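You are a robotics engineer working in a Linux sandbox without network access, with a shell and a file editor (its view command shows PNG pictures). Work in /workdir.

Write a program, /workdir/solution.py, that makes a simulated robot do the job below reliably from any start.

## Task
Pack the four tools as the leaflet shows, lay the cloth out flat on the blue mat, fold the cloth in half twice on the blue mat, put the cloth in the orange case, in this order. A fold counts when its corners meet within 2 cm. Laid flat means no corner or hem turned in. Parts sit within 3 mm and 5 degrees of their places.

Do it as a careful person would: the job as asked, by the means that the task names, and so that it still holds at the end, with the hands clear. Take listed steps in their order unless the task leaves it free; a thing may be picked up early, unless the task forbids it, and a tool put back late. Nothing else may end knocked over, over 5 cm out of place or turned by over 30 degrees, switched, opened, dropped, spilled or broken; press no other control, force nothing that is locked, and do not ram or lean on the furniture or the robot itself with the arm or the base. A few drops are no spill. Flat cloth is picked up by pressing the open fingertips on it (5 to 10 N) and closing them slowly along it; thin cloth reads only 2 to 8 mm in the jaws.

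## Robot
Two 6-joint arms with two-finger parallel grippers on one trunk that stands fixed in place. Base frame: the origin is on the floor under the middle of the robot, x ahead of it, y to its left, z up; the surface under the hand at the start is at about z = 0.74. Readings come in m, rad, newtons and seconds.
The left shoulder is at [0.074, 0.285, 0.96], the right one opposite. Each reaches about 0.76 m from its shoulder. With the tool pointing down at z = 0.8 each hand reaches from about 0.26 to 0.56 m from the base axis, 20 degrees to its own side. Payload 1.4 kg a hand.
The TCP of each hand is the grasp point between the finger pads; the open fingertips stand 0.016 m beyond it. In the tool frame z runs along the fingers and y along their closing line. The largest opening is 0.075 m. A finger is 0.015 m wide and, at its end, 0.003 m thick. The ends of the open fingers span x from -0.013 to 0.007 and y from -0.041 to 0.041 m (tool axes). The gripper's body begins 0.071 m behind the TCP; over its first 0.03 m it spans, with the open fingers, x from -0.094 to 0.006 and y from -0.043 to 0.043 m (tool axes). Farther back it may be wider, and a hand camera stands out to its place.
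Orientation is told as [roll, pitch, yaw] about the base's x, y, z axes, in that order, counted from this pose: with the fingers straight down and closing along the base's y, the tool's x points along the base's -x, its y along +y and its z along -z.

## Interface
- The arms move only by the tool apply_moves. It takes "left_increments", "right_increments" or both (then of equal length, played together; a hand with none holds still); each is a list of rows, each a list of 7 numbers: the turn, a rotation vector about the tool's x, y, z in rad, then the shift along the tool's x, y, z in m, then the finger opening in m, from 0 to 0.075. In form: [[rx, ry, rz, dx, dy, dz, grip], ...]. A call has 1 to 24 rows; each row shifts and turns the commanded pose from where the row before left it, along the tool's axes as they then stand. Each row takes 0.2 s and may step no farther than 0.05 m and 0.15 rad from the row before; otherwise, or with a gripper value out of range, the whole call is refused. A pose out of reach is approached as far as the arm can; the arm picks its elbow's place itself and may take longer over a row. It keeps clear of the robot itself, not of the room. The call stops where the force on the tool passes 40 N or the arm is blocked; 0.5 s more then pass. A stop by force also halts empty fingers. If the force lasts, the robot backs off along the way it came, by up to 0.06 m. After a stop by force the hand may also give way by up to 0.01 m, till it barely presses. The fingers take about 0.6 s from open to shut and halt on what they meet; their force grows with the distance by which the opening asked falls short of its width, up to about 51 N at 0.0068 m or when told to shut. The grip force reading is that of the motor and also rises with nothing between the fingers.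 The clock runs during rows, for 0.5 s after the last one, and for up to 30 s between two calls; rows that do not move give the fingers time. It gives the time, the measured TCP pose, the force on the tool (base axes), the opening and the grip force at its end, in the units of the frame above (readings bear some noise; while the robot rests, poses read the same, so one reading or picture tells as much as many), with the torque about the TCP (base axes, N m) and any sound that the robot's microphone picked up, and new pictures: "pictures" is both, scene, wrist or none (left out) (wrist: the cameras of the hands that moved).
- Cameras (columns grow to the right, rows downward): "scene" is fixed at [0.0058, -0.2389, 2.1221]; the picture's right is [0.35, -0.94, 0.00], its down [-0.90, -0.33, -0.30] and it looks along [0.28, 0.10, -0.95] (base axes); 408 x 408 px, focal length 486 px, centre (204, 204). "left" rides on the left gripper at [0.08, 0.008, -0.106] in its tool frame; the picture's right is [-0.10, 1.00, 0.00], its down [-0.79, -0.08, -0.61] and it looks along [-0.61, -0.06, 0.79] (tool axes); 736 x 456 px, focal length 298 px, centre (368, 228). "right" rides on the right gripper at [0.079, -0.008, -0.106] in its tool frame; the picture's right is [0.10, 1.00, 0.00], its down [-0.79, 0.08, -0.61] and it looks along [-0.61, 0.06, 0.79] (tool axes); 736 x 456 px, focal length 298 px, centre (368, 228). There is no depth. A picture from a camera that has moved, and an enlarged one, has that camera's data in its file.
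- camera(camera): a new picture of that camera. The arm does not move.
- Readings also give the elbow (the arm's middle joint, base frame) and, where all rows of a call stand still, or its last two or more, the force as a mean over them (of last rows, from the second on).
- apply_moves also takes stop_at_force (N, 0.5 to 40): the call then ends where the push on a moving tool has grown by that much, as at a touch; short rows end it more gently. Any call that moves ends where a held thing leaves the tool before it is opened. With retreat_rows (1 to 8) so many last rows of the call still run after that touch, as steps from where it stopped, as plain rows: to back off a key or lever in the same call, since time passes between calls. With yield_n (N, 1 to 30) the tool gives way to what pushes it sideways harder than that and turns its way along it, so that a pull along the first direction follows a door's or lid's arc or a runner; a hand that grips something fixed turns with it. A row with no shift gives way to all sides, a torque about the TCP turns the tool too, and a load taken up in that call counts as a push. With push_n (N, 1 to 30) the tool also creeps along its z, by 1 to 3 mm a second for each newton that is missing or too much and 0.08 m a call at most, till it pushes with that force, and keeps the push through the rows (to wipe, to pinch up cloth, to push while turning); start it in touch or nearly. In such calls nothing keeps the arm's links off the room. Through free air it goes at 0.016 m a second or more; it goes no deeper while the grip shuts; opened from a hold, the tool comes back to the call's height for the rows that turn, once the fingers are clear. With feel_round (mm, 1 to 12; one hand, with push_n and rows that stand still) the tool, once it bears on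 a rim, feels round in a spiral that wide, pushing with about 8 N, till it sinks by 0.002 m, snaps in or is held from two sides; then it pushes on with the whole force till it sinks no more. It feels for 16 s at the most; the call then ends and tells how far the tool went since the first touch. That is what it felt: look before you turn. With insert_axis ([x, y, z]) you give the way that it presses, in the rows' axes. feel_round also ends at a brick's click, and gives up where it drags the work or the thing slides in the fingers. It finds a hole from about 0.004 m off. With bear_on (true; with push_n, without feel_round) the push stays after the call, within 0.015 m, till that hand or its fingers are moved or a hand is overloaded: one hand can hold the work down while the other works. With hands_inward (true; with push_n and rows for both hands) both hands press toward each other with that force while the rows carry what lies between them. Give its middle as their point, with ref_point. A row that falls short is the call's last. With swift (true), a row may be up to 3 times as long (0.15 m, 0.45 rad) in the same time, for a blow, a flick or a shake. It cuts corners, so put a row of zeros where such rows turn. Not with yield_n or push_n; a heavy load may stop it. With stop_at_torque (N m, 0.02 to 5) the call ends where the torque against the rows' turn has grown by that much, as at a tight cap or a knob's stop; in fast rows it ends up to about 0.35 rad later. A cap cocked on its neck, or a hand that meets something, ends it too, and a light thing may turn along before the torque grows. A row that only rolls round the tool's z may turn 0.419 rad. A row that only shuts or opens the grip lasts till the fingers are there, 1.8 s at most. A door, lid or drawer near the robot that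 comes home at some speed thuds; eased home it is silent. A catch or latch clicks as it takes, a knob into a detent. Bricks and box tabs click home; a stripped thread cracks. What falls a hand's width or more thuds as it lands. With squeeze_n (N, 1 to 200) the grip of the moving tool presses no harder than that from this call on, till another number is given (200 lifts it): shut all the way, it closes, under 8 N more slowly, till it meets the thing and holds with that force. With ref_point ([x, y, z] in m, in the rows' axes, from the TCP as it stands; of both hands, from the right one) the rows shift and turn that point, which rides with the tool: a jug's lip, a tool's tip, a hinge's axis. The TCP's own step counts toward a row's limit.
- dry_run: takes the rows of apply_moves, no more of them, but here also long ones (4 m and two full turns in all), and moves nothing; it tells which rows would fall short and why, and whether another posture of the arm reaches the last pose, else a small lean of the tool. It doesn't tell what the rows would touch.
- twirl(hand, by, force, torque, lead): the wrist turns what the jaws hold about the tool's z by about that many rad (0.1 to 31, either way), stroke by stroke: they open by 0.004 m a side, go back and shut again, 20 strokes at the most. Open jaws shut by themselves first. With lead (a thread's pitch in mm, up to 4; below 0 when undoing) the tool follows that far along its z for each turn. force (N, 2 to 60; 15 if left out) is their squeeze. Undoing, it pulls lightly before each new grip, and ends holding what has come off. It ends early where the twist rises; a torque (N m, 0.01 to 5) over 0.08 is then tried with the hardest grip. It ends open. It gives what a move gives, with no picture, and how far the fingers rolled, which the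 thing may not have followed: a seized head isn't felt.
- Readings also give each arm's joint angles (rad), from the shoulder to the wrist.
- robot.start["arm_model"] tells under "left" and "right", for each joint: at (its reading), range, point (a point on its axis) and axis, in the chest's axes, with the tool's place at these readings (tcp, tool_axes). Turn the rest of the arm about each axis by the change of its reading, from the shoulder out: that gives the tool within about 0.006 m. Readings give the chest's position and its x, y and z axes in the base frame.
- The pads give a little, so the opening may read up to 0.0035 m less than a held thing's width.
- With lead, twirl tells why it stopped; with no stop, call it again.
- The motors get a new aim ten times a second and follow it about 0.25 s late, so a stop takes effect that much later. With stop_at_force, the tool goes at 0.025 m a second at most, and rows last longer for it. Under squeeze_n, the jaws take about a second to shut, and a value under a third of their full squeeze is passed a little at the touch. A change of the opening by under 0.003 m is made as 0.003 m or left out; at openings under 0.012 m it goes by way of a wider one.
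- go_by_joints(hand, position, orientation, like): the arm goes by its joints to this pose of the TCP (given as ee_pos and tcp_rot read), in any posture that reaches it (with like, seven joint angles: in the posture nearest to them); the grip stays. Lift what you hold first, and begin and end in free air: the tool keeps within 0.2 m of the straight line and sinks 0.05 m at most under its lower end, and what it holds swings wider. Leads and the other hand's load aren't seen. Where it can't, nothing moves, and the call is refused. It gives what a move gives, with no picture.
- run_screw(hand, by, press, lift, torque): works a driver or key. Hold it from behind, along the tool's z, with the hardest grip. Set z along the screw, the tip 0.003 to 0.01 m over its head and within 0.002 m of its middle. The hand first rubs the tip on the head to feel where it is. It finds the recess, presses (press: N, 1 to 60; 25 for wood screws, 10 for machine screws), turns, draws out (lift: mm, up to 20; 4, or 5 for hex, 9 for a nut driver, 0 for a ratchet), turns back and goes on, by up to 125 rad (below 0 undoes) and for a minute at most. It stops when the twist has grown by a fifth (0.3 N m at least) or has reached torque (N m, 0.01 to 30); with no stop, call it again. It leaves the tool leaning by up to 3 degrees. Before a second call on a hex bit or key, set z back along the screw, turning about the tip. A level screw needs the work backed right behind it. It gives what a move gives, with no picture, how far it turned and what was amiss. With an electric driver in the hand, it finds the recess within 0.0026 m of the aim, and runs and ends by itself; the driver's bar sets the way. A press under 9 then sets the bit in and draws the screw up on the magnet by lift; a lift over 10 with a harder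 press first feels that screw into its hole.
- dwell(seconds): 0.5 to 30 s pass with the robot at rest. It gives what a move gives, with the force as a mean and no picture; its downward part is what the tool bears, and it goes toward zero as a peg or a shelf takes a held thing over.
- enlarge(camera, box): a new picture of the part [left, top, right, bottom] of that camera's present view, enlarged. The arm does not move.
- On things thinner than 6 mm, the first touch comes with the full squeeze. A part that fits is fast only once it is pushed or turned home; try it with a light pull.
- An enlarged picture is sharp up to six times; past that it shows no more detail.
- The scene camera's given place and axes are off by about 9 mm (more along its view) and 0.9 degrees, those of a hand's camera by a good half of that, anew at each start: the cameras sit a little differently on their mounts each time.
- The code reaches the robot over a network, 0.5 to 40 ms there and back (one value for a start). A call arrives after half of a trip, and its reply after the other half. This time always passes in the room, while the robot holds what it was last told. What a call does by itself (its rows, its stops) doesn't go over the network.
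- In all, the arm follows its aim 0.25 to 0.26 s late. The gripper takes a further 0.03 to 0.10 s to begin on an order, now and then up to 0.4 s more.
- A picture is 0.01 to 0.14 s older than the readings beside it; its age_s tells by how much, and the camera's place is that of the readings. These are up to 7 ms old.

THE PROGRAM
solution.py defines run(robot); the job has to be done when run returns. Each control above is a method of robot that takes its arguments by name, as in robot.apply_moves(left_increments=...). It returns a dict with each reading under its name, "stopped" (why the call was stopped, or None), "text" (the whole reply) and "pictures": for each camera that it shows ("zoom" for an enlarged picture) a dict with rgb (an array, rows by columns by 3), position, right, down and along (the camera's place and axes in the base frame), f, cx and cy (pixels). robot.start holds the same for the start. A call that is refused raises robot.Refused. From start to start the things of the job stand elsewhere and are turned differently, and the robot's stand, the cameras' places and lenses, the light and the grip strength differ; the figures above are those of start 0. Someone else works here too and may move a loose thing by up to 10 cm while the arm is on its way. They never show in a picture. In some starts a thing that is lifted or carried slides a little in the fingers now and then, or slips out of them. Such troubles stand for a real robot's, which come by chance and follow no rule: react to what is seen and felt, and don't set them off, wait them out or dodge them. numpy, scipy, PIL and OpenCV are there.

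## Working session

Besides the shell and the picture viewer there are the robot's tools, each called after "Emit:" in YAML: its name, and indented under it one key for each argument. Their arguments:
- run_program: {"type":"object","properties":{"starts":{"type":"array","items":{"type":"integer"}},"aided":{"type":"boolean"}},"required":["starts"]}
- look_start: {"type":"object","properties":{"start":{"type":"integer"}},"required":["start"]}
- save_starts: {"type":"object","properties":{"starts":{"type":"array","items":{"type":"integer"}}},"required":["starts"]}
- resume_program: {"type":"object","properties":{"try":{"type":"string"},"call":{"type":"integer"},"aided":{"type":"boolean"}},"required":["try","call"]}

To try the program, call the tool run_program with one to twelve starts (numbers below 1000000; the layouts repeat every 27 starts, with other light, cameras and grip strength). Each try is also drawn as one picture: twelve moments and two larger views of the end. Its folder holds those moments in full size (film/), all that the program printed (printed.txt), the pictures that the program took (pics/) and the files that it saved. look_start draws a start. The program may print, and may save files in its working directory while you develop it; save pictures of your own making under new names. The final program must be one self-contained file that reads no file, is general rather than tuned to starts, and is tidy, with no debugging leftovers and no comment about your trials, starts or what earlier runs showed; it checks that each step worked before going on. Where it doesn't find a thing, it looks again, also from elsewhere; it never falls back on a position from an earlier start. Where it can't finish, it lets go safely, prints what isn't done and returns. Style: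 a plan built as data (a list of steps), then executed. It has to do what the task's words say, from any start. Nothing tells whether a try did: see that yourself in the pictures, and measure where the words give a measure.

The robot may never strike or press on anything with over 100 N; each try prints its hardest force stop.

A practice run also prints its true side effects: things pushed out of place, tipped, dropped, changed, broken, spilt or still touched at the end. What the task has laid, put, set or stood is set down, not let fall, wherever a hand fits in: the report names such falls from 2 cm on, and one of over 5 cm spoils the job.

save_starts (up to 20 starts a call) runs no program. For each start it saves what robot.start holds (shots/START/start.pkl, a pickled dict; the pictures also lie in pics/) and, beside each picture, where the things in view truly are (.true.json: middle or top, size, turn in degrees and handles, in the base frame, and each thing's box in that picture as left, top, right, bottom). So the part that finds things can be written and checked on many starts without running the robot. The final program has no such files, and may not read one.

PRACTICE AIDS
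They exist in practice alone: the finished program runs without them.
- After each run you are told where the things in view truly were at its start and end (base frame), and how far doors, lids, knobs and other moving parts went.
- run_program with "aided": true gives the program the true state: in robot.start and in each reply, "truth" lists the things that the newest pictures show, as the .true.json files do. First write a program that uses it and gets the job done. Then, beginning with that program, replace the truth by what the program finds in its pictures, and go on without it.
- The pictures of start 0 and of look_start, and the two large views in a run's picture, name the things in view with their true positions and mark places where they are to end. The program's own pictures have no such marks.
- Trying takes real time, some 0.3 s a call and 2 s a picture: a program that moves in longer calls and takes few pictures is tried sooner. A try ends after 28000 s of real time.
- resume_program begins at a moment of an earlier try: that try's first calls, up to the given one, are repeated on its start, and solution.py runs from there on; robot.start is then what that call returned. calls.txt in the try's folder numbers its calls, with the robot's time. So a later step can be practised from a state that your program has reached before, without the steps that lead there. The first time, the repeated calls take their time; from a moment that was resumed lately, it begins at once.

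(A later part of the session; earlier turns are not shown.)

```bash
cd /workdir/dev; wc -l src/*.py; cat src/55_packing.py
```

```text
    80 src/05_dbg.py
   192 src/10_geometry.py
    84 src/15_shapes.py
   237 src/20_vision.py
   133 src/30_arm.py
   335 src/40_rig.py
   201 src/50_things.py
   124 src/52_bench.py
   276 src/55_packing.py
   146 src/60_sheet.py
   551 src/70_cloth.py
   244 src/75_fold.py
    46 src/80_plan.py
  2649 total
# --------------------------------------------------------- packing the tools

APPROACH, CLEARANCE = 0.075, 0.009
CLOSE_UP = np.diag([0.006, 0.006, 0.002, 0.006, 0.006, 0.1])
# Ways to grip a tool: the fingers' tilt from its axis, and how far short of it the TCP stays.
TILTS, SHORTS = box(np.radians(np.arange(-60, 71, 5)), (0.0, 0.007, 0.013), (0,)).T[:2]
# At this tilt the camera of the approaching hand sees only a tool's top.
OVERHEAD = -0.44


def crampedness(rig, tool, hand_poses, opening, rises):
    """How much the right hand lacks room at each of many poses, on the way there and at some rises above them."""
    arm, (p, R) = rig.arms["right"], hand_poses
    steps = np.array([p - back * R[..., 2] for back in (APPROACH, APPROACH / 2)] + [p + rise * UP for rise in rises])
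    postures = arm.joints_for(steps, R)
    tips = box((-0.007, 0.007), (-opening / 2, opening / 2), (TIP,))
    low = np.minimum(carried(HAND_CORNERS, p, R)[..., 2].min(-1) - 0.008, carried(tips, p, R)[..., 2].min(-1))
    lack, possible = np.full(p.shape[:-1], 9.0), (joint_room(postures).min(0) > 0) & (low > TABLE_Z)
    if possible.any():
        lack[possible] = rig.lack({"right": postures[:, possible]}, opening, [tool.name], 0.018, 0.15).max(0)
    return 3 * lack ** 2 + 14 * lack ** 4 + 0.1 * wrap(bearing(-R[..., 0]) - bearing(p - shoulder("right"))) ** 2


def plan_seating(rig, tool, grips, seat, width):
    """For each grip, a pose of the hand in the tool's frame: the best axes for the tool at its seat, and their cost."""
    axes = seat[1] @ rot_z(np.arange(0, 2 * np.pi, np.pi / 12 if tool.round else np.pi))
    costs = crampedness(rig, tool, chained((seat[0], axes[:, None]), grips), width + 0.014, (0.0, 0.04))
    return axes[costs.argmin(0)], costs.min(0)


def plan_grip(rig, tool, pose, seat):
    """A grip that has room both at a pose of the tool and at a seat: its cost, the grip, and the width held."""
    choices, sight = [], 0.0 if tool.layers[-1][0] else 3 * np.exp(-((TILTS - OVERHEAD) / 0.16) ** 2)
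    for heading in np.arange(0, 2 * np.pi, np.pi / 12 if tool.round else np.pi / 2):
        width, axes = tool.widths[int(abs(np.cos(heading)) > 0.5)], aim(heading, TILTS)
        grips = tool.height * UP - SHORTS[:, None] * axes[..., 2], axes
        if not (tool.round and choices):
            seating = plan_seating(rig, tool, grips, seat, width)[1]
        costs = (crampedness(rig, tool, chained(pose, grips), min(width + 2 * CLEARANCE, OPEN), (0.0, 0.045))
                 + seating + sight + 0.5 * TILTS ** 2 + 120 * SHORTS + 10 * width + 20 * abs(pose[1][2] @ axes[0, :, 1]))
        choices.append((costs.min(), tuple(part[costs.argmin()] for part in grips), width))
    return min(choices, key=lambda choice: choice[0])


def stands_on_mat(rig, tool):
    """Poses on the mat at which a tool can be set down for a while."""
    return [standing(rig.mat[:2] + spot, yaw, MAT_Z) for spot in ((0.0, -0.09), (0.1, -0.09), (0.06, 0.03)) for yaw in tool.yaws]


def plan_move(rig, tool, aside=False):
    """The cost of moving a tool, a grip, its width, and a stand on the mat unless it goes straight into its pocket."""
    pose, pocket = rig.poses[tool.name], chained(rig.poses[CASE.name], tool.pocket)
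    plans = [(*plan_grip(rig, tool, pose, pocket), None)] if is_upright(pose) and not aside else []
    for stand in stands_on_mat(rig, tool) if not plans or plans[0][0] > 2.2 else ():
        cost, grip, width = plan_grip(rig, tool, pose, stand)
        if cost < min([plan[0] for plan in plans], default=np.inf):
            plans.append((cost + 0.5 * plan_grip(rig, tool, stand, pocket)[0] + 0.2, grip, width, stand))
    return min(plans, key=lambda plan: plan[0])


def next_move(rig, tool):
    """The tool to move, which may be one that stands in the wanted one's way, with its grip, width and stand."""
    cost, *plan = plan_move(rig, tool)
    move = tool, *plan
    for other in TOOLS[TOOLS.index(tool) + 1:]:
        if cost > 3.0 and norm(rig.poses[other.name][0] - rig.poses[tool.name][0]) < 0.22:
            cleared = copy.copy(rig)
            cleared.blocks = {name: blocks for name, blocks in rig.blocks.items() if name != other.name}
            eased = plan_move(cleared, tool)[0]
            if eased < cost - 0.8:
                effort, *plan = plan_move(rig, other, aside=True)
                if effort < cost - 0.8:
                    cost, move = max(eased, effort), (other, *plan)
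    DBG.log("grip", move[0].name, round(cost, 2), np.round(np.degrees(attitude(rig.poses[move[0].name][1] @ move[1][1])[:2])), move[2], move[3] is not None, round(norm(move[1][0] - move[0].height * UP), 3))  #dbg
    if cost > 24:
        raise Trouble("there is no room to grip the %s" % tool.name)
    return move


class Hold:
    """The right hand's hold on a tool: the width held, and the tool's pose in the hand's frame."""

    def __init__(self, rig, tool, width, pose):
        self.rig, self.arm, self.tool, self.width = rig, rig.arms["right"], tool, width
        self.note(pose)

    def note(self, pose):
        self.rig.poses[self.tool.name], self.inside = pose, chained(inverted(self.arm.pose), pose)
        self.arm.load = carried(self.tool.points, *self.inside)

    @property
    def pose(self):
        return chained(self.arm.pose, self.inside)

    def feel(self):
        self.note(self.pose)
        if not self.arm.holding:
            raise Trouble("the %s slipped out of the fingers" % self.tool.name)

    def check(self):
        """Make sure that the tool is still held, and see whether it has slid down between the fingers."""
        self.feel()
        views, (p, R) = [view_of(self.rig, self.rig.look("right", learn=False), self.tool)], self.pose
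        slides = np.arange(0, 0.04, 0.002)
        scores = [self.tool.match(views, (p - slide * UP, R))[0] for slide in slides]
        DBG.log("held", round(scores[0], 2), round(max(scores), 2), slides[np.argmax(scores)], self.arm.opening, DBG.off(self.tool.name, self.pose), DBG.rel(self.tool.name))  #dbg
        if max(scores) > scores[0] + 0.1:
            self.note((p - slides[np.argmax(scores)] * UP, R))
        DBG.shape(views[0], self.tool, self.pose)  #dbg

    def hand_for(self, pose, height):
        """The hand's pose that has the tool at some height over a pose."""
        return chained((pose[0] + height * UP, pose[1]), inverted(self.inside))

    def bring(self, seats, height):
        """Carry the tool to some height over the one of some seats at which the hand has most room. Gives its pose there."""
        grip = [part[None] for part in inverted(self.inside)]
        plans = [(seat[0], *plan_seating(self.rig, self.tool, grip, seat, self.width)) for seat in seats]
        p, (R,), _ = min(plans, key=lambda plan: plan[2][0])
        self.rig.travel({"right": (*self.hand_for((p, R), height), None)}, rest=1)
        self.check()
        return p, R

    def lower(self, floor):
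        """Lower the tool till it stands on something. Gives how far above a floor that is."""
        for count in range(3):
            height = self.pose[0][2] - floor
            self.rig.nudge("right", -(max(height, 0) + 0.004) * UP, rows=4 + int(abs(height) / 0.03))
            DBG.log("sunk", round(self.pose[0][2] - floor, 4), DBG.rel(self.tool.name))  #dbg
            left = self.pose[0][2] - floor
            if left < 0.0025 or (left > height - 0.003 and (count or height > 0.012)):
                break
        return left

    def release(self):
        """Open the hand and draw it back along its fingers."""
        note_tool(self.rig, self.tool, standing(self.pose[0], bearing(self.pose[1][:, 0])))
        self.arm.load = None
        self.rig.set_grip("right", min(self.width + 0.014, OPEN), rest=1)
        self.rig.nudge("right", -APPROACH * self.arm.reading[1][:, 2], rows=5)


def close_in(rig, tool, grip, width):
    """Bring the open fingers around a tool by sight and shut them. Gives the pose at which the tool was seen."""
    arm = rig.arms["right"]
    for back in (APPROACH / 2, 0.0):
        views = [view_of(rig, rig.look("right", learn=False), tool)]
        pose = tool.fit(views, rig.poses[tool.name], CLOSE_UP)
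        DBG.log("seen", np.round(tool.match(views, pose), 2), DBG.off(tool.name, pose))  #dbg
        DBG.shape(views[0], tool, pose)  #dbg
        if tool.match(views, pose)[0] < 0.5 or norm(pose[0] - rig.poses[tool.name][0]) > 0.015:
            raise Trouble("the %s has been moved" % tool.name)
        note_tool(rig, tool, pose)
        p, R = chained(pose, grip)
        rig.nudge("right", p - back * R[:, 2] - arm.pose[0], rows=3)
        if norm(p - back * R[:, 2] - arm.pose[0]) > 0.016:
            raise Trouble("the hand is held up on its way to the %s" % tool.name)
        rig.settle({"right": (p - back * R[:, 2], R)}, 0.002, 3)
    rig.set_grip("right", 0.0, rest=1)
    DBG.log("gripped", arm.opening, np.round((arm.pose[0] - p) * 1000, 1))  #dbg
    if not -0.005 < arm.opening - width < 0.004:
        raise Trouble("the %s is not between the fingers" % tool.name)
    return pose


def take_tool(rig, tool, grip, width):
    """Grip a tool and lift it."""
    arm, opening = rig.arms["right"], min(width + 2 * CLEARANCE, OPEN)
    p, R = chained(rig.poses[tool.name], grip)
    start = p - APPROACH * R[:, 2]
    rig.travel({"right": (start, R, opening)}, rest=1)
    try:
        pose = close_in(rig, tool, grip, width)
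    except Trouble:
        rig.set_grip("right", opening, rest=1)
        rig.go("right", start, R, step=0.02)
        raise
    R = pose[1] @ grip[1]
    middle, turn = pose[0] + tool.height * pose[1][:, 2], exp_rot(np.cross(R[:, 1], arm.pose[1][:, 1]))
    middle += R[:, 1] * ((arm.pose[0] - middle) @ R[:, 1])
    hold = Hold(rig, tool, width, (middle - tool.height * turn @ pose[1][:, 2], turn @ pose[1]))
    del rig.blocks[tool.name]
    rig.nudge("right", 0.05 * UP, rows=3)
    return hold


def stand_tool(rig, hold, stands):
    """Set a held tool down on the mat."""
    stand = hold.bring(stands, 0.04)
    rig.go("right", *hold.hand_for(stand, 0.016), step=0.015)
    rig.settle({"right": hold.hand_for(stand, 0.008)}, 0.002, 3)
    hold.feel()
    hold.lower(MAT_Z)
    hold.release()


def set_aside(rig, hold):
    """After a mishap, stand a tool that is still held on the mat, or else right below the hand."""
    try:
        hold.feel()
        stand_tool(rig, hold, stands_on_mat(rig, hold.tool))
    except Trouble:
        hold.feel()
        hold.lower(MAT_Z)
        hold.release()


def seat_tool(rig, hold):
    """Bring a held tool over its pocket and lower it to the case's floor; if it lands on the foam, try beside that."""
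    depth = FOAM_Z - FLOOR_Z
    seat = hold.bring([chained(rig.poses[CASE.name], hold.tool.pocket)], depth + 0.03)
    for miss in 0.0035 * np.array([[0, 0, 0], [-1, 0, 0], [1, 0, 0], [0, 1, 0], [0, -1, 0]]):
        p, R = hold.hand_for(seat, depth + 0.005)
        rig.settle({"right": (p + miss, R)}, 0.0007, 7)
        DBG.log("over", DBG.off(hold.tool.name, hold.pose), DBG.rel(hold.tool.name)); rig.look("right", learn=False)  #dbg
        for push in (0.016, 0.008):
            hold.feel()
            rig.nudge("right", -push * UP, rows=4)
            DBG.log("dipped", round(hold.pose[0][2] - seat[0][2], 4), DBG.rel(hold.tool.name))  #dbg
            if hold.pose[0][2] - seat[0][2] < depth - 0.0055:
                if hold.lower(seat[0][2]) < depth / 2:
                    return hold.release()
                break
        rig.nudge("right", (hold.arm.reading[0] - hold.arm.command[0] + 0.022)[2] * UP, rows=3)
        hold.check()
    raise Trouble("the %s does not go into its pocket" % hold.tool.name)


def is_packed(rig, tool, views):
    """Whether some view shows a tool down in its pocket."""
    seat = chained(rig.poses[CASE.name], tool.pocket)
    for view in views:
        view = view_of(rig, view, tool, FOAM_Z, seat)
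        p, R = pose = tool.fit([view], seat, np.diag([0.0015, 0.0015, 0.004, 0.02, 0.02, 0.02]))
        DBG.log("packed", np.round(tool.match([view], pose), 2), np.round((p - seat[0]) * 1000, 1), np.round(np.degrees(log_rot(R @ seat[1].T)), 1), DBG.rel(tool.name))  #dbg
        DBG.shape(view, tool, pose)  #dbg
        if tool.match([view], pose)[0] > 0.6 and norm(p - seat[0]) < 0.01 and norm(log_rot(R @ seat[1].T)) < 0.1:
            rig.packed.add(tool.name)
            note_tool(rig, tool, seat)
            return True
    return False


def move_tool(rig, wanted):
    """Take a tool to its pocket, by way of the mat if it needs another grip. After a mishap, set it down there."""
    for _ in range(5):
        tool, grip, width, stand = next_move(rig, wanted)
        hold = take_tool(rig, tool, grip, width)
        try:
            hold.check()
            if stand is None:
                return seat_tool(rig, hold)
            stand_tool(rig, hold, [stand])
        except Trouble as trouble:
            DBG.log("TROUBLE", trouble, where(trouble)); print("T", trouble)  #dbg
            set_aside(rig, hold)
            raise


def pack_tool(rig, tool):
    """Set a tool into its pocket; whenever that fails, look afresh at the case and the tools."""
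    for attempt in range(6):
        try:
            if attempt:
                if is_packed(rig, tool, find_case(rig)):
                    return
                find_tools(rig)
            move_tool(rig, tool)
            if is_packed(rig, tool, [rig.look("right", learn=False)]):
                return
        except Trouble as trouble:
            DBG.log("TROUBLE", trouble, where(trouble)); print("T", trouble)  #dbg
            rig.arms["right"].load = None
    raise Trouble("the %s could not be packed" % tool.name)
```

```bash
cd /workdir/dev; cat src/30_arm.py; cat src/52_bench.py
```

```text
# ------------------------------------------------------------- calibration

OFFSET, SAG, BASE_SHIFT, BASE_TURN, MOUNT_SHIFT, MOUNT_TURN = (
    slice(0, 6), slice(6, 12), slice(12, 15), slice(15, 18), slice(18, 21), slice(21, 24))
MODEL_MEAN = np.r_[np.zeros(6), np.radians([0, 0.05, 0.1, 0.22, 0.3, 0]), 0, 0, 0, 0, -0.017, 0, np.zeros(6)]
MODEL_SPREAD = np.r_[np.radians([1, 1, 1, 2.5, 2.5, 3]), np.radians([0.01, 0.05, 0.15, 0.2, 0.4, 0.05]),
                     0.025, 0.025, 0.008, 0.006, 0.006, 0.04, [0.006] * 3, [0.008] * 3]
VIEW_SPREAD = np.diag(np.r_[[0.0006] * 3, [0.002] * 3] ** 2)
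STIFFNESS = np.array([80, 80, 80, 12, 12, 12.0])
PLAY_BY_TRAVEL = np.radians([-0.12, 0, 0, 0, -0.04, -0.05])
PLAY_BY_WEIGHT = np.radians([0, 0, 0, 0.12, 0.09, 0.1])


class Arm:
    """One arm: its readings, its command, and a model of where its hand and camera truly are."""

    def __init__(self, hand, start):
        self.hand = hand
        self.model = MODEL_MEAN.copy()
        self.spread = np.diag(MODEL_SPREAD ** 2)
        self.sightings = []
        self.load = None
        self.travel = np.zeros(6)
        self.q = None
        self.read(start)
        self.command, self.adrift = self.reading, False
        self.grip = min(self.opening, OPEN)
        camera = View(start["pictures"][hand])
        self.gain = camera.gain
        p, R = self.reading
        self.mount = R.T @ (camera.p - p), R.T @ camera.R

    def read(self, reply):
        hand = self.hand
        self.reading = (np.array(reply[hand + "_ee_pos"], float),
                        Rotation.from_euler("xyz", reply[hand + "_tcp_rot"]).as_matrix() @ DOWN)
        self.angles = [float(angle) for angle in reply[hand + "_joint angles"]]
        q = inverse(hand, *self.reading)
        if joint_room(q) < -0.05:
            q = np.delete(self.angles, 2)
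        if self.q is not None:
            self.travel = np.clip(self.travel + (q - self.q) / 0.003, -1, 1)
        self.q = q
        self.opening = reply[hand + "_opening"]
        self.force = np.array(reply.get(hand + "_mean force", reply[hand + "_contact_force"]), float)

    def slack(self, q, travel):
        torque = gravity_torque(self.hand, q)
        return (self.model[OFFSET] + self.model[SAG] * torque + PLAY_BY_TRAVEL * travel
                + PLAY_BY_WEIGHT * np.tanh(torque / 0.05))

    def true_pose(self, q, travel=0):
        p, R, points, axes = forward(self.hand, q + self.slack(q, travel))
        turn, base = exp_rot(self.model[BASE_TURN]), shoulder(self.hand)
        shift = base + self.model[BASE_SHIFT] - turn @ base
        return p @ turn.T + shift, turn @ R, points @ turn.T + shift, axes @ turn.T

    @property
    def pose(self):
        return self.true_pose(self.q, self.travel)[:2]

    def joints_for(self, p, R):
        """The joint readings at which the hand truly has a pose."""
        turn, base = exp_rot(self.model[BASE_TURN]), shoulder(self.hand)
        q = inverse(self.hand, base + (p - base - self.model[BASE_SHIFT]) @ turn, turn.T @ R)
        return q - self.slack(q - self.model[OFFSET], 0)

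    def strained(self, q, force):
        """The posture to command so that the soft arm, held up in the posture q, pushes with its fingertips."""
        p, R, points, axes = forward(self.hand, q)
        return q + np.cross(axes, (p + TIP * R[..., 2])[..., None, :] - points) @ force / STIFFNESS

    def pressing(self, p, R, newtons, sideways=(0.0, 0.0)):
        """The pose to command for a push; the robot takes a command too far beyond the hand for a blocked arm."""
        q = self.joints_for(p, R)
        strain = self.strained(q, at(sideways, -newtons)) - q
        give = norm(self.true_pose(q + strain)[0] - p)
        return self.true_pose(q + strain * 0.1 / max(give, 0.1))[:2]

    @property
    def holding(self):
        return self.grip == 0 and self.opening > 0.0006

    @property
    def tip(self):
        p, R = self.pose
        return p + TIP * R[:, 2]

    @property
    def balls(self):
        return link_balls(*self.true_pose(self.q))

    def solids(self, with_camera):
        p, R = self.pose
        return [s @ R.T + p for s in finger_solids(self.opening) + HAND_BODY + HAND_CAMERA * with_camera]

    def lens(self):
        """The camera's place and axes in the tool frame."""
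        return self.mount[0] + self.model[MOUNT_SHIFT], exp_rot(self.model[MOUNT_TURN]) @ self.mount[1]

    def camera(self, q, travel):
        """The camera's true pose and the slopes of that pose by the model's values."""
        p, R, points, axes = self.true_pose(q, travel)
        lens_p, lens_R = self.lens()
        eye = p + R @ lens_p
        slopes = np.zeros((6, len(self.model)))
        slopes[:, OFFSET] = np.hstack([np.cross(axes, eye - points), axes]).T
        slopes[:, SAG] = slopes[:, OFFSET] * gravity_torque(self.hand, q)
        slopes[:3, BASE_SHIFT] = np.eye(3)
        slopes[:, BASE_TURN] = np.hstack([np.cross(np.eye(3), eye - points[0]), np.eye(3)]).T
        slopes[:3, MOUNT_SHIFT] = slopes[3:, MOUNT_TURN] = R
        return eye, R @ lens_R, slopes

    def learn(self, view, evidence):
        """Take in a view that was registered on the mat."""
        information, gradient = evidence
        soften = np.linalg.inv(np.eye(6) + information @ VIEW_SPREAD)
        self.sightings.append((self.q, self.travel, view.p, view.R, soften @ information, soften @ gradient))
        self.refit()

    def refit(self):
        for _ in range(3):
            normal = np.diag(MODEL_SPREAD ** -2.0)
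            pull = normal @ (self.model - MODEL_MEAN)
            for q, travel, seen_p, seen_R, information, gradient in self.sightings:
                p, R, slopes = self.camera(q, travel)
                gap = np.r_[p - seen_p, log_rot(R @ seen_R.T)]
                normal += slopes.T @ information @ slopes
                pull += slopes.T @ (information @ gap + gradient)
            self.spread = np.linalg.inv(normal)
            self.model = self.model - self.spread @ pull


# ------------------------------------------------------ getting to know the bench

# Places (x, y to the hand's side, z) and attitudes (heading, tilt, spin) from which the mat shows an arm's errors.
CALIBRATION = [(0.41, 0.04, 0.90, 0.27, 0.50, -0.08), (0.35, 0.15, 0.90, 1.16, 0.52, 0.67), (0.36, 0.34, 0.89, -0.09, -0.21, 0.60),
               (0.30, 0.19, 0.95, 1.44, -0.10, 0.42), (0.50, 0.26, 0.95, 0.73, 0.24, 0.95), (0.39, 0.30, 0.90, 1.43, 0.63, -0.62)]


def anchor(rig):
    """Shift the frame, which hangs on the mat's rough pose, so that the shoulders lie where the robot has them."""
    left, right = (arm.model[BASE_SHIFT] for arm in rig.arms.values())
    shift, yaw = -at(left + right, 0.0) / 2, (left - right)[0] / norm(shoulder("left") - shoulder("right"))
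    middle = (shoulder("left") + shoulder("right")) / 2
    move = middle + shift - rot_z(yaw) @ middle, rot_z(yaw)
    rig.mat = np.r_[chained(move, standing(rig.mat, 0.0))[0][:2], rig.mat[2] + yaw]
    for arm in rig.arms.values():
        arm.sightings = [(q, travel, *chained(move, (p, R)), *evidence) for q, travel, p, R, *evidence in arm.sightings]
        arm.refit()
    DBG.log("anchor", np.round(shift, 3), round(yaw, 3), np.round(rig.mat, 4))  #dbg


def fence(rig):
    """Keep the arms out of the walls and of the parts of the table that have not been looked at."""
    def block(middle, half, top, **options):
        return Block((*place(rig.mat, middle), rig.mat[2]), half, top, **options)

    rig.blocks = {"walls": [block((0, -1.112), (1.5, 0.5), 3.0), block((0.99, 0), (0.5, 1.5), 3.0)],
                  "far left": [block((0, 0.62), (0.12, 0.1), 0.77), block((0, 0.9), (0.2, 0.16), 0.86)],
                  "holder": [block((0.16, -0.305), (0.022, 0.034), 0.758)],
                  LEAFLET.name: [block((0.32, 0), (0.1, 0.33), LEAFLET_TOP, lean=0.55)],
                  "unseen": [block((0.2, -0.45), (0.25, 0.24), 0.85)]}


def calibrate(rig):
    """Find the mat, and learn from views of it where the hands and their cameras truly are."""
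    views = [View(picture) for picture in rig.robot.start["pictures"].values()]
    for hand in (*SIDE, None):
        rig.mat = find_mat(views)
        if rig.mat is not None:
            break
        if hand is None:
            raise Trouble("the mat is nowhere to be seen")
        rig.park(hand)
        views += [rig.look(hand), View(rig.call("camera", camera="scene")["pictures"]["scene"])]
    fence(rig)
    x, y, _ = rig.mat
    for hand in SIDE:
        rig.look(hand)
    for hand, side in SIDE.items():
        rig.park(OTHER[hand])
        for ahead, aside, z, heading, tilt, spin in CALIBRATION:
            p = [ahead + 0.5 * (x - 0.41), 0.8 * y + side * aside, z]
            rig.travel({hand: (p, aim(-side * heading, tilt, 0, -side * spin), None)}, rest=1)
            rig.look(hand)
        if len(rig.arms[hand].sightings) < 4:
            raise Trouble("the %s hand's camera does not see the mat well" % hand)
    anchor(rig)
    fence(rig)


def view_of(rig, view, shape, level=0.0, pose=None):
    """A view without what the known tools in front of a thing hide of it."""
    away = norm((pose or rig.poses[shape.name])[0][:2] - view.p[:2])
    front = [tool for tool in TOOLS if tool.name in rig.poses and tool is not shape
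             and norm(rig.poses[tool.name][0][:2] - view.p[:2]) < away]
    return view.behind([carried(solid, *rig.poses[tool.name]) for tool in front for solid in tool.solids], level)


def search(rig, shapes, areas, least=2):
    """Look at parts of the table (middle, half size, height) till all the shapes are found. Gives poses and views."""
    views, poses, spots = [], {}, np.zeros((0, 2))
    rig.set_grip("right", 0.0)
    for middle, half, height in areas:
        sights = at(middle, TABLE_Z) + box(*[np.linspace(-h, h, 4) for h in half], (0, height))
        views.append(rig.survey("right", sights[sights[:, 0] > 0.19], (0.3, 0.55), upright=0.5, lowest=0.92,
                                away_from=[view.p for view in views[-3:]]))
        grid = middle + box(*[np.arange(-h - 0.08, h + 0.08, 0.005) for h in half], (0,))[:, :2]
        spots = np.unique(np.vstack([spots, np.round(grid / 0.005) * 0.005]), axis=0)
        if len(views) >= least:
            poses.update({shape.name: shape.find(views, spots) for shape in shapes if poses.get(shape.name) is None})
            if all(pose is not None for pose in poses.values()):
                return poses, views
    raise Trouble("not to be seen: " + ", ".join(name for name, pose in poses.items() if pose is None))


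def note_tool(rig, tool, pose):
    rig.poses[tool.name], rig.blocks[tool.name] = pose, tool.blocks(pose)


def note_case(rig, pose):
    rig.poses[CASE.name] = pose
    where = (*pose[0][:2], bearing(pose[1][:, 0]))
    rig.blocks[CASE.name] = [Block((*place(where, middle), where[2]), half, top) for middle, half, top in CASE_WALLS]
    for tool in TOOLS:
        if tool.name in rig.packed:
            note_tool(rig, tool, chained(pose, tool.pocket))


def find_leaflet(rig):
    p, R = search(rig, [LEAFLET], 5 * [(rig.mat[:2] + [0.33, 0.0], (0.09, 0.2), 0.15)])[0][LEAFLET.name]
    rig.blocks[LEAFLET.name] = [Block((*p[:2], bearing(R[:, 0])), LEAFLET_HALF, LEAFLET_TOP, radius=0.006, lean=LEAFLET_LEAN)]


def find_case(rig):
    poses, views = search(rig, [CASE], 5 * [(rig.mat[:2] + [-0.04, -0.34], (0.15, 0.13), 0.04)])
    note_case(rig, poses[CASE.name])
    return views


def find_tools(rig):
    """Find the tools that are not yet packed, looking also where the next one was last, and on the mat."""
    tools = [tool for tool in TOOLS if tool.name not in rig.packed]
    bench, mat = (rig.mat[:2] + [0.16, -0.36], (0.28, 0.27), 0.08), (rig.mat[:2] + [0.05, -0.05], (0.2, 0.2), 0.08)
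    last = [(rig.poses[tools[0].name][0][:2], (0.12, 0.12), 0.08)] * 2 if tools[0].name in rig.poses else []
    poses, views = search(rig, tools, last + 5 * [bench] + 2 * [mat], len(last) + 3)
    rig.poses.update(poses)
    for tool in tools:
        clear, (p, R) = [view_of(rig, view, tool) for view in views], poses[tool.name]
        fits = ([tool.fit(clear, standing(p, yaw), STANDING, 4.0) for yaw in tool.yaws] if is_upright((p, R))
                else [tool.fit(clear, (p, R), LYING, 4.0)])
        note_tool(rig, tool, max(fits, key=lambda pose: tool.match(clear, pose).sum()))
        DBG.log("refit", tool.name, np.round(tool.match(clear, rig.poses[tool.name]), 2), DBG.off(tool.name, rig.poses[tool.name]))  #dbg
    rig.blocks.pop("unseen", None)
```

View /workdir/dev/m1.png

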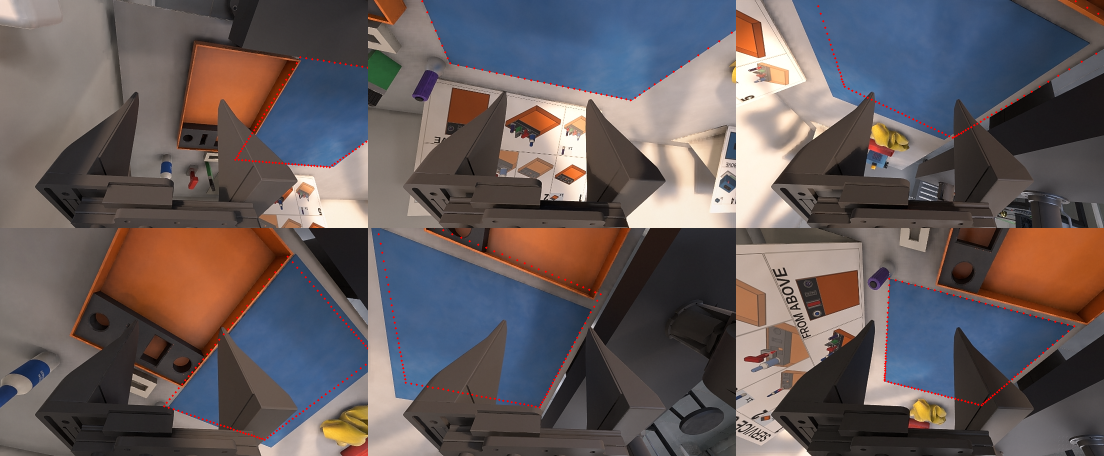

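```bash
cd /workdir/dev; cat src/75_fold.py; cat src/80_plan.py
```

```text
# ------------------------------------------------ folding and stowing the cloth

SLANT, SPINEWARD = along(np.radians([55, -55]))


def check_fold(rig, ahead, breadth):
    """Make sure that the cloth's outline is half a cloth long toward ahead, and of the given breadth."""
    rig.sheet = watch_mat(rig)
    DBG.cloth("once" if breadth > 0.2 else "twice"); DBG.checkpoint(sheet_views=[v.n for v in rig.sheet.views])  #dbg
    lengths, dents, bulges = rig.sheet.sides(ahead)
    errors = lengths - [CLOTH / 2, breadth, CLOTH / 2, breadth]
    if errors.min() < -0.028 or errors.max() > 0.02 or max(dents.max(), bulges.max()) > 0.02:
        raise Trouble("the fold is not neat")


def lay_doubled(rig, site, way):
    """Lay the cloth, which hangs from its middle line, on a site, with that line toward way."""
    depth = CLOTH / 2 - 0.015
    end = site + (depth - CLOTH / 4) * way
    lay_out(rig, depth, end - (depth + 0.075) * way, end, left_of(way), doubled=True)


def fold_once(rig):
    """Lift the cloth by its middle line and lay it down doubled, at a slant that lets both hands get at it again."""
    pinches = []
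    for hand, side in (("right", 0), ("left", 2)):
        spot, inward = rig.sheet.side_middle(AHEAD, side)
        can_turn = abs(wrap(bearing(inward) + bearing(SLANT) - bearing(spot - shoulder(hand)[:2]))) < 2.1
        pinches.append(Pinch(hand, spot + 0.014 * inward, left_of(inward), (2 if can_turn else -2) * inward, play=0.1, leeway=0.0))
    take_cloth(rig, rig.sheet, pinches, [(WIDE, FIRM)], exactly=True)
    DBG.cloth("pinched")  #dbg
    half = (np.abs(left_of(SLANT)) / 2 + SLANT / 4) * CLOTH
    lay_doubled(rig, site_on_mat(rig, [0.42, 0.02 + rig.mat[1] / 3], half, margin=0.009), SLANT)
    topple_ridge(rig, SIDE, SLANT)
    check_fold(rig, SLANT, CLOTH)


def edge_seen(view, spot, inward, level=MAT_Z):
    """Where the cloth begins on the line through a spot, and how much of it is bare up to an upper layer's edge."""
    lanes, steps = np.linspace(-0.016, 0.016, 17), np.arange(-0.035, 0.06, 0.0004)
    pixels = view.pixels(at(spot + lanes[:, None, None] * left_of(inward) + steps[:, None] * inward, level))
    first = ndimage.median_filter((view.sample(is_yellowish(view.rgb), pixels) > 0.5).argmax(1), 5)
    if first.min() == 0:
        raise Trouble("the cloth has been moved")
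    shade = np.log(view.sample(cv2.blur(view.rgb[..., :2].sum(-1), (5, 1)), pixels) + 10)
    line = np.abs(ndimage.convolve1d(shade, np.r_[0.5, [0] * 3, -1, [0] * 3, 0.5])).clip(0, 0.06)
    inside = np.arange(8, 50)
    line = np.take_along_axis(line, np.minimum(first[:, None] + inside, len(steps) - 1), 1)
    ends = [functools.reduce(lambda score, lane: ndimage.maximum_filter1d(score, 5) + lane, line[::way]) for way in (1, -1)]
    DBG.log("line", [round(0.4 * inside[end.argmax()], 1) for end in ends], round(ends[0].max() / len(lanes), 3), round(float(np.median(line)), 3))  #dbg
    bare = 0.0004 * min(inside[end.argmax()] for end in ends) * (ends[0].max() > 0.04 * len(lanes))
    return spot + np.percentile(steps[first], 75) * inward, bare


class Stance:
    """Open fingertips that stand at the cloth's rim and close along it. Their toe is the side that faces outward."""

    def __init__(self, rig, hand, spot, inward):
        self.rig, self.hand, self.arm, self.spot, self.inward = rig, hand, rig.arms[hand], spot, inward

    def toe_offset(self, R):
        """The way from the TCP to the toe, or to the point under it if the heel is lower."""
        toe = -np.sign(R[:2, 0] @ self.inward) * TOE
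        return R @ [toe, 0.0, TIP] - max(2 * toe * R[2, 0], 0) * UP

    @property
    def toe(self):
        return self.arm.pose[0] + self.toe_offset(self.arm.pose[1])

    def pose(self, toe, R):
        return at(toe, MAT_Z) - self.toe_offset(R), R

    def sight(self):
        """How far the toe stands inside the rim, and how far the upper layer ends inside it."""
        toe = self.toe
        rim, bare = edge_seen(self.rig.look(self.hand, closely=True), toe[:2], self.inward, toe[2] - 0.001)
        DBG.log("toe", self.hand, np.round([(toe[:2] - rim) @ self.inward, (toe[:2] - self.spot) @ left_of(self.inward), (rim - self.spot) @ self.inward, bare, toe[2] - MAT_Z], 4) * 1000, np.round(np.degrees(attitude(self.arm.pose[1]))))  #dbg
        return (toe[:2] - rim) @ self.inward, bare

    def take(self, R, newtons, depth, layered=False):
        """From above, set the toe down at a depth inside the rim, or inside the upper layer's edge."""
        target = edge_seen(self.rig.look(self.hand, learn=False), self.spot, self.inward)[0] + depth * self.inward
        for _ in range(6):
            press_down(self.rig, {self.hand: self.pose(target, R)}, newtons)
            inside, bare = self.sight()
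            error = np.array([inside - depth - layered * bare, (self.toe[:2] - self.spot) @ left_of(self.inward)])
            if abs(error[0]) < 0.0018 and abs(error[1]) < 0.003:
                return inside
            target = target - 0.75 * np.clip(error, -0.012, 0.012) @ [self.inward, left_of(self.inward)]
        raise Trouble("the fingers find no footing at the cloth's rim")

    def step_on_lower_layer(self, on_heel, on_toe):
        """Draw the upper layer back with the heel till the toe is over the lower one, and rock onto the toe."""
        inside = self.take(on_heel, 5.0, -0.0055, layered=True)
        target = self.toe[:2]
        for _ in range(6):
            if inside > 0.0008:
                break
            target = target + (0.002 - inside) * self.inward
            self.rig.go(self.hand, *self.arm.pressing(*self.pose(target, on_heel), 5.0, 2.0 * self.inward), step=0.005, rest=1)
            inside = self.sight()[0]
        DBG.cloth("bared")  #dbg
        self.rig.go(self.hand, *self.arm.pressing(*self.pose(self.toe[:2], on_toe), FIRM), rows=5, rest=1)
        if self.sight()[0] < -0.0015:
            raise Trouble("the lower layer could not be bared")


def fold_again(rig):
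    """Lift the doubled cloth by its short middle line and lay it down in four layers.

    A pinch takes only the layer that it stands on and what lies above, so one hand must stand on the lower layer.
    """
    middles = {"right": rig.sheet.side_middle(SLANT, 3), "left": rig.sheet.side_middle(SLANT, 1)}
    edge, crease = (Stance(rig, hand, spot + 0.002 * left_of(SLANT), inward) for hand, (spot, inward) in middles.items())
    poses = plan_pinches(rig, rig.sheet, [
        Pinch(stance.hand, stance.spot + 0.01 * stance.inward, left_of(stance.inward), weight * stance.inward, play=0.1, leeway=0.0, tilt=tilt)
        for stance, weight, tilt in ((edge, 9, 0.5), (crease, 3, 0.22))], WIDEST, force=FIRM)
    if poses is None:
        raise Trouble("the hands have no room at the doubled cloth")
    on_heel, (p, R), aside = aim(attitude(poses["right"][1])[0], -0.1), poses["left"], rot_z(0.4)
    rig.travel({"right": (edge.pose(edge.spot, on_heel)[0] + 0.035 * UP, on_heel, WIDE),
                "left": (shoulder("left") + aside @ (p - shoulder("left")) + 0.05 * UP, aside @ R, WIDEST)}, rest=1)
    edge.step_on_lower_layer(on_heel, poses["right"][1])
    rig.go("left", p + 0.05 * UP, R)
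    for depth in (0.003, 0.005, 0.007):
        rig.go("left", p + 0.03 * UP, R, WIDEST, rest=1)
        crease.take(R, FIRM, depth)
        close_on_cloth(rig, poses, dict.fromkeys(poses, np.zeros(3)), WIDE, FIRM)
        rig.shift(poses, 0.025 * UP, step=0.02, rest=1)
        poses = {"left": (p, R)}
        if rig.arms["left"].holding:
            break
    view = rig.look("right", learn=False)
    beneath = place((*edge.spot, bearing(edge.inward)), box(np.linspace(0.012, 0.022, 5), np.linspace(-0.015, 0.015, 9), (MAT_Z,)))
    left_behind = view.sample(is_yellowish(view.rgb), view.pixels(beneath)).mean()
    DBG.log("beneath", round(left_behind, 2), [arm.opening for arm in rig.arms.values()]); DBG.cloth("pinched"); rig.look("left", learn=False)  #dbg
    if left_behind > 0.85 or not all(arm.holding for arm in rig.arms.values()):
        raise Trouble("the doubled cloth could not be pinched")
    lay_doubled(rig, site_on_mat(rig, [max(rig.mat[0] - 0.06, 0.355), 0.02 + 0.7 * rig.mat[1]], CLOTH / 4 + 0.03), SPINEWARD)
    topple_ridge(rig, SIDE, SPINEWARD)
    check_fold(rig, SPINEWARD, CLOTH / 2)
    smooth_top_layer(rig, rig.sheet)
    check_fold(rig, SPINEWARD, CLOTH / 2)


def smooth_top_layer(rig, sheet, pin=9.0, force=3.5):
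    """Pin the folded cloth by its crease, and stroke the top layer taut toward the corners."""
    corner, far = sheet.square(SPINEWARD)[[0, 3]] + 0.022 * SPINEWARD
    way = unit(corner - far)
    poses = plan_pinches(rig, sheet, [Pinch("right", corner - 0.04 * way, way, play=3.0, leeway=0.0),
                                      Pinch("left", far + 0.022 * way, way, play=3.0, leeway=0.0)], 0.0, force=pin)
    if poses is None:
        raise Trouble("the hands have no room at the folded cloth")
    rig.travel({hand: (p + 0.04 * UP, R, 0.0) for hand, (p, R) in poses.items()})
    press_down(rig, poses, force)
    (p, R), arm = poses["right"], rig.arms["right"]
    rig.go("left", *rig.arms["left"].pressing(at(rig.arms["left"].pose[0], poses["left"][0][2]), poses["left"][1], pin, -way))
    before = {h: a.pose[0] for h, a in rig.arms.items()}  #dbg
    rig.go("right", *arm.pressing(p + at(0.03 * way, 0.0), R, force, 0.9 * force * way), step=0.01, rest=1)
    DBG.log("smoothed", {h: np.round([(before[h] - poses[h][0])[:2] @ way * 1000, (a.pose[0] - before[h])[:2] @ way * 1000]).tolist() for h, a in rig.arms.items()})  #dbg
    rig.shift(["right"], 0.03 * UP, step=0.025)
    rig.shift(SIDE, 0.04 * UP, step=0.025)
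    DBG.cloth("smoothed")  #dbg


def take_spine(rig, sheet, width=0.034, bank=0.9):
    """Bank the right hand, push its lower finger along the mat to the folded cloth's spine, and shut it there."""
    def pose(angles, inside, height=0.0):
        R = aim(*parts(angles))
        lower_tip = turned(R, np.array([0.0, 0.0, TIP]) - np.sign(R[..., 2, 1:2]) * [0.0, width / 2 + 0.0035, 0.0])
        return at(spine + inside * inward, MAT_Z + height) - lower_tip + TOE * np.abs(R[..., 2, :1]) * UP, R

    def cost(angles):
        postures = np.array([arm.joints_for(*pose(angles, *where)) for where in ((-0.015, 0.03), (0.012, 0.0))])
        return (norm((angles - wanted) / [0.5, 0.3, 0.5]) ** 2
                + 6 * rig.lack({"right": postures}, width, gap=0.014, slack=0.05).max(0) ** 2)

    arm, (spine, inward) = rig.arms["right"], sheet.side_middle(SPINEWARD, 1)
    wanted = np.array([bearing(-left_of(inward)), 0.0, bank])
    angles = minimise(cost, [wanted], 0.2)
    DBG.log("scoop", np.round(np.degrees(angles - wanted)), round(cost(angles), 2))  #dbg
    rig.travel({"right": (*pose(angles, -0.015, 0.035), width)}, rest=1)
    sheet.trimmed([rig.look("right", learn=False)], 0.85)
    press_down(rig, {"right": pose(angles, -0.012)}, 2.5)
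    inside = 0.012
    for _ in range(3):
        rig.go("right", *arm.pressing(*pose(angles, inside), 2.5, 2.0 * inward), step=0.007, rest=1)
        short = (pose(angles, 0.004)[0] - arm.pose[0])[:2] @ inward
        DBG.log("slid", round(short, 4))  #dbg
        if short < 0.004:
            break
        inside += min(short, 0.012)
    rig.set_grip("right", 0.0, rest=2)
    rig.carry([{"right": (arm.tip + at(0.008 * inward, 0.025), (angles[0], 0, 0.3))}], step=0.02, rest=1)
    if not arm.holding:
        raise Trouble("the folded cloth could not be pinched")
    return inward


def stow_cloth(rig):
    """Draw the folded cloth by its spine over the rim into the case, so low that it trails flat."""
    rig.park("left")
    find_case(rig)
    middle, inward = rig.poses[CASE.name][0][:2], take_spine(rig, rig.sheet)
    rig.look("right", learn=False); DBG.cloth("taken")  #dbg
    arm, way, drag = rig.arms["right"], -left_of(AHEAD), 0.12
    tail, last_tail = arm.tip[:2] + drag * inward, middle + (CLOTH / 4 - 0.01 - drag) * way
    reach = norm(last_tail - tail)
    curve = interpolate.CubicHermiteSpline([0, 1], [tail, last_tail], [-0.7 * reach * inward, 1.3 * reach * way])
    heading, stops = attitude(arm.pose[1])[0] - bearing(-inward), []
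    for share in np.linspace(0, 1, 16)[1:]:
        forward_way = unit(curve(share, 1))
        spot = curve(share) + drag * forward_way
        height = np.interp((spot - middle) @ way, [-0.19, -0.13, -0.03, 0.03, 0.06], [0.04, 0.07, 0.075, 0.045, 0.012])
        stops.append({"right": (at(spot, MAT_Z + height), heading + bearing(forward_way))})
    carry_cloth(rig, stops, step=0.018)
    rig.shift(["right"], np.zeros(3), grip=0.03, rows=2, rest=1)
    rig.shift(["right"], 0.08 * UP, step=0.018)
    DBG.cloth("stowed")  #dbg


def check_case(rig):
    """Make sure that the cloth lies folded on the case's floor."""
    p, R = pose = rig.poses[CASE.name]
    walls = [carried(box((x - half_x, x + half_x), (y - half_y, y + half_y), (0, top - TABLE_Z)), *pose)
             for (x, y), (half_x, half_y), top in CASE_WALLS]
    spots, views = patch_of_table(p[:2] + [0.02, 0.0], 0.11, 0.09), []
    for _ in range(3):
        views.append(rig.survey("right", spots, (0.22, 0.35), upright=2, away_from=[view.p for view in views]))
    sheet = Sheet([view.behind(walls) for view in views], FLOOR_Z + 0.004)
    DBG.log("incase", np.round(np.abs((at(sheet.rim, 0.0) - p) @ R)[:, :2].max(0), 3)); sheet.sides(-left_of(AHEAD))  #dbg
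    if np.abs((at(sheet.rim, 0.0) - p) @ R)[:, :2].max() > 0.11 or not 0.21 < sheet.area < 0.32:
        raise Trouble("the cloth does not lie folded in the case")


def check_tools(rig):
    """Make sure that all tools are still down in their pockets."""
    spots, views = [chained(rig.poses[CASE.name], tool.pocket)[0] + rise * UP for tool in TOOLS for rise in (0, tool.height)], []
    astray = TOOLS
    while astray and len(views) < 3:
        views.append(rig.survey("right", spots, (0.25, 0.45), lowest=0.92, away_from=[view.p for view in views]))
        astray = [tool for tool in astray if not is_packed(rig, tool, views[-1:])]
    if astray:
        raise Trouble("not in its pocket: " + ", ".join(tool.name for tool in astray))


# ------------------------------------------------------------------ the plan

# If a step fails, the work goes on from so many steps back; it ends once that step has used up its tries.
Step = collections.namedtuple("Step", "name action back tries")
PLAN = [Step("get to know the mat and the arms", calibrate, 0, 3),
        Step("find the leaflet", find_leaflet, 0, 3),
        Step("find the case", find_case, 0, 3),
        Step("find the tools", find_tools, 0, 3),
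        *[Step("pack the " + tool.name, functools.partial(pack_tool, tool=tool), 0, 2) for tool in TOOLS],
        Step("lay the cloth out flat", spread_cloth, 0, 3),
        Step("fold the cloth once", fold_once, 1, 8),
        Step("fold the cloth again", fold_again, 2, 6),
        Step("put the cloth in the case", stow_cloth, 3, 4),
        Step("check the cloth in the case", check_case, 4, 3),
        Step("check the tools in the case", check_tools, 0, 2)]


def let_go(rig):
    """Set down what the hands hold of the cloth; if they cannot get to the mat, open them where they are."""
    try:
        put_cloth_down(rig)
    except Trouble:
        for hand, arm in rig.arms.items():
            rig.set_grip(hand, max(arm.grip, WIDE), rest=1)


def run(robot):
    rig, index, failures = Rig(robot), 0, collections.Counter()
    rig, index = DBG.begin(rig, robot)  #dbg
    while index < len(PLAN):
        step = PLAN[index]
        try:
            step.action(rig)
            index += 1
        except Exception as trouble:
            DBG.log("TROUBLE", repr(trouble), where(trouble)); DBG.cloth("failed")  #dbg
            print("Could not %s: %s." % (step.name, trouble))
            let_go(rig)
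            failures[step.name] += 1
            if failures[step.name] == step.tries:
                print("Not done: %s." % "; ".join(step.name for step in PLAN[index:]))
                return
            index -= step.back
    print("All done.")
```

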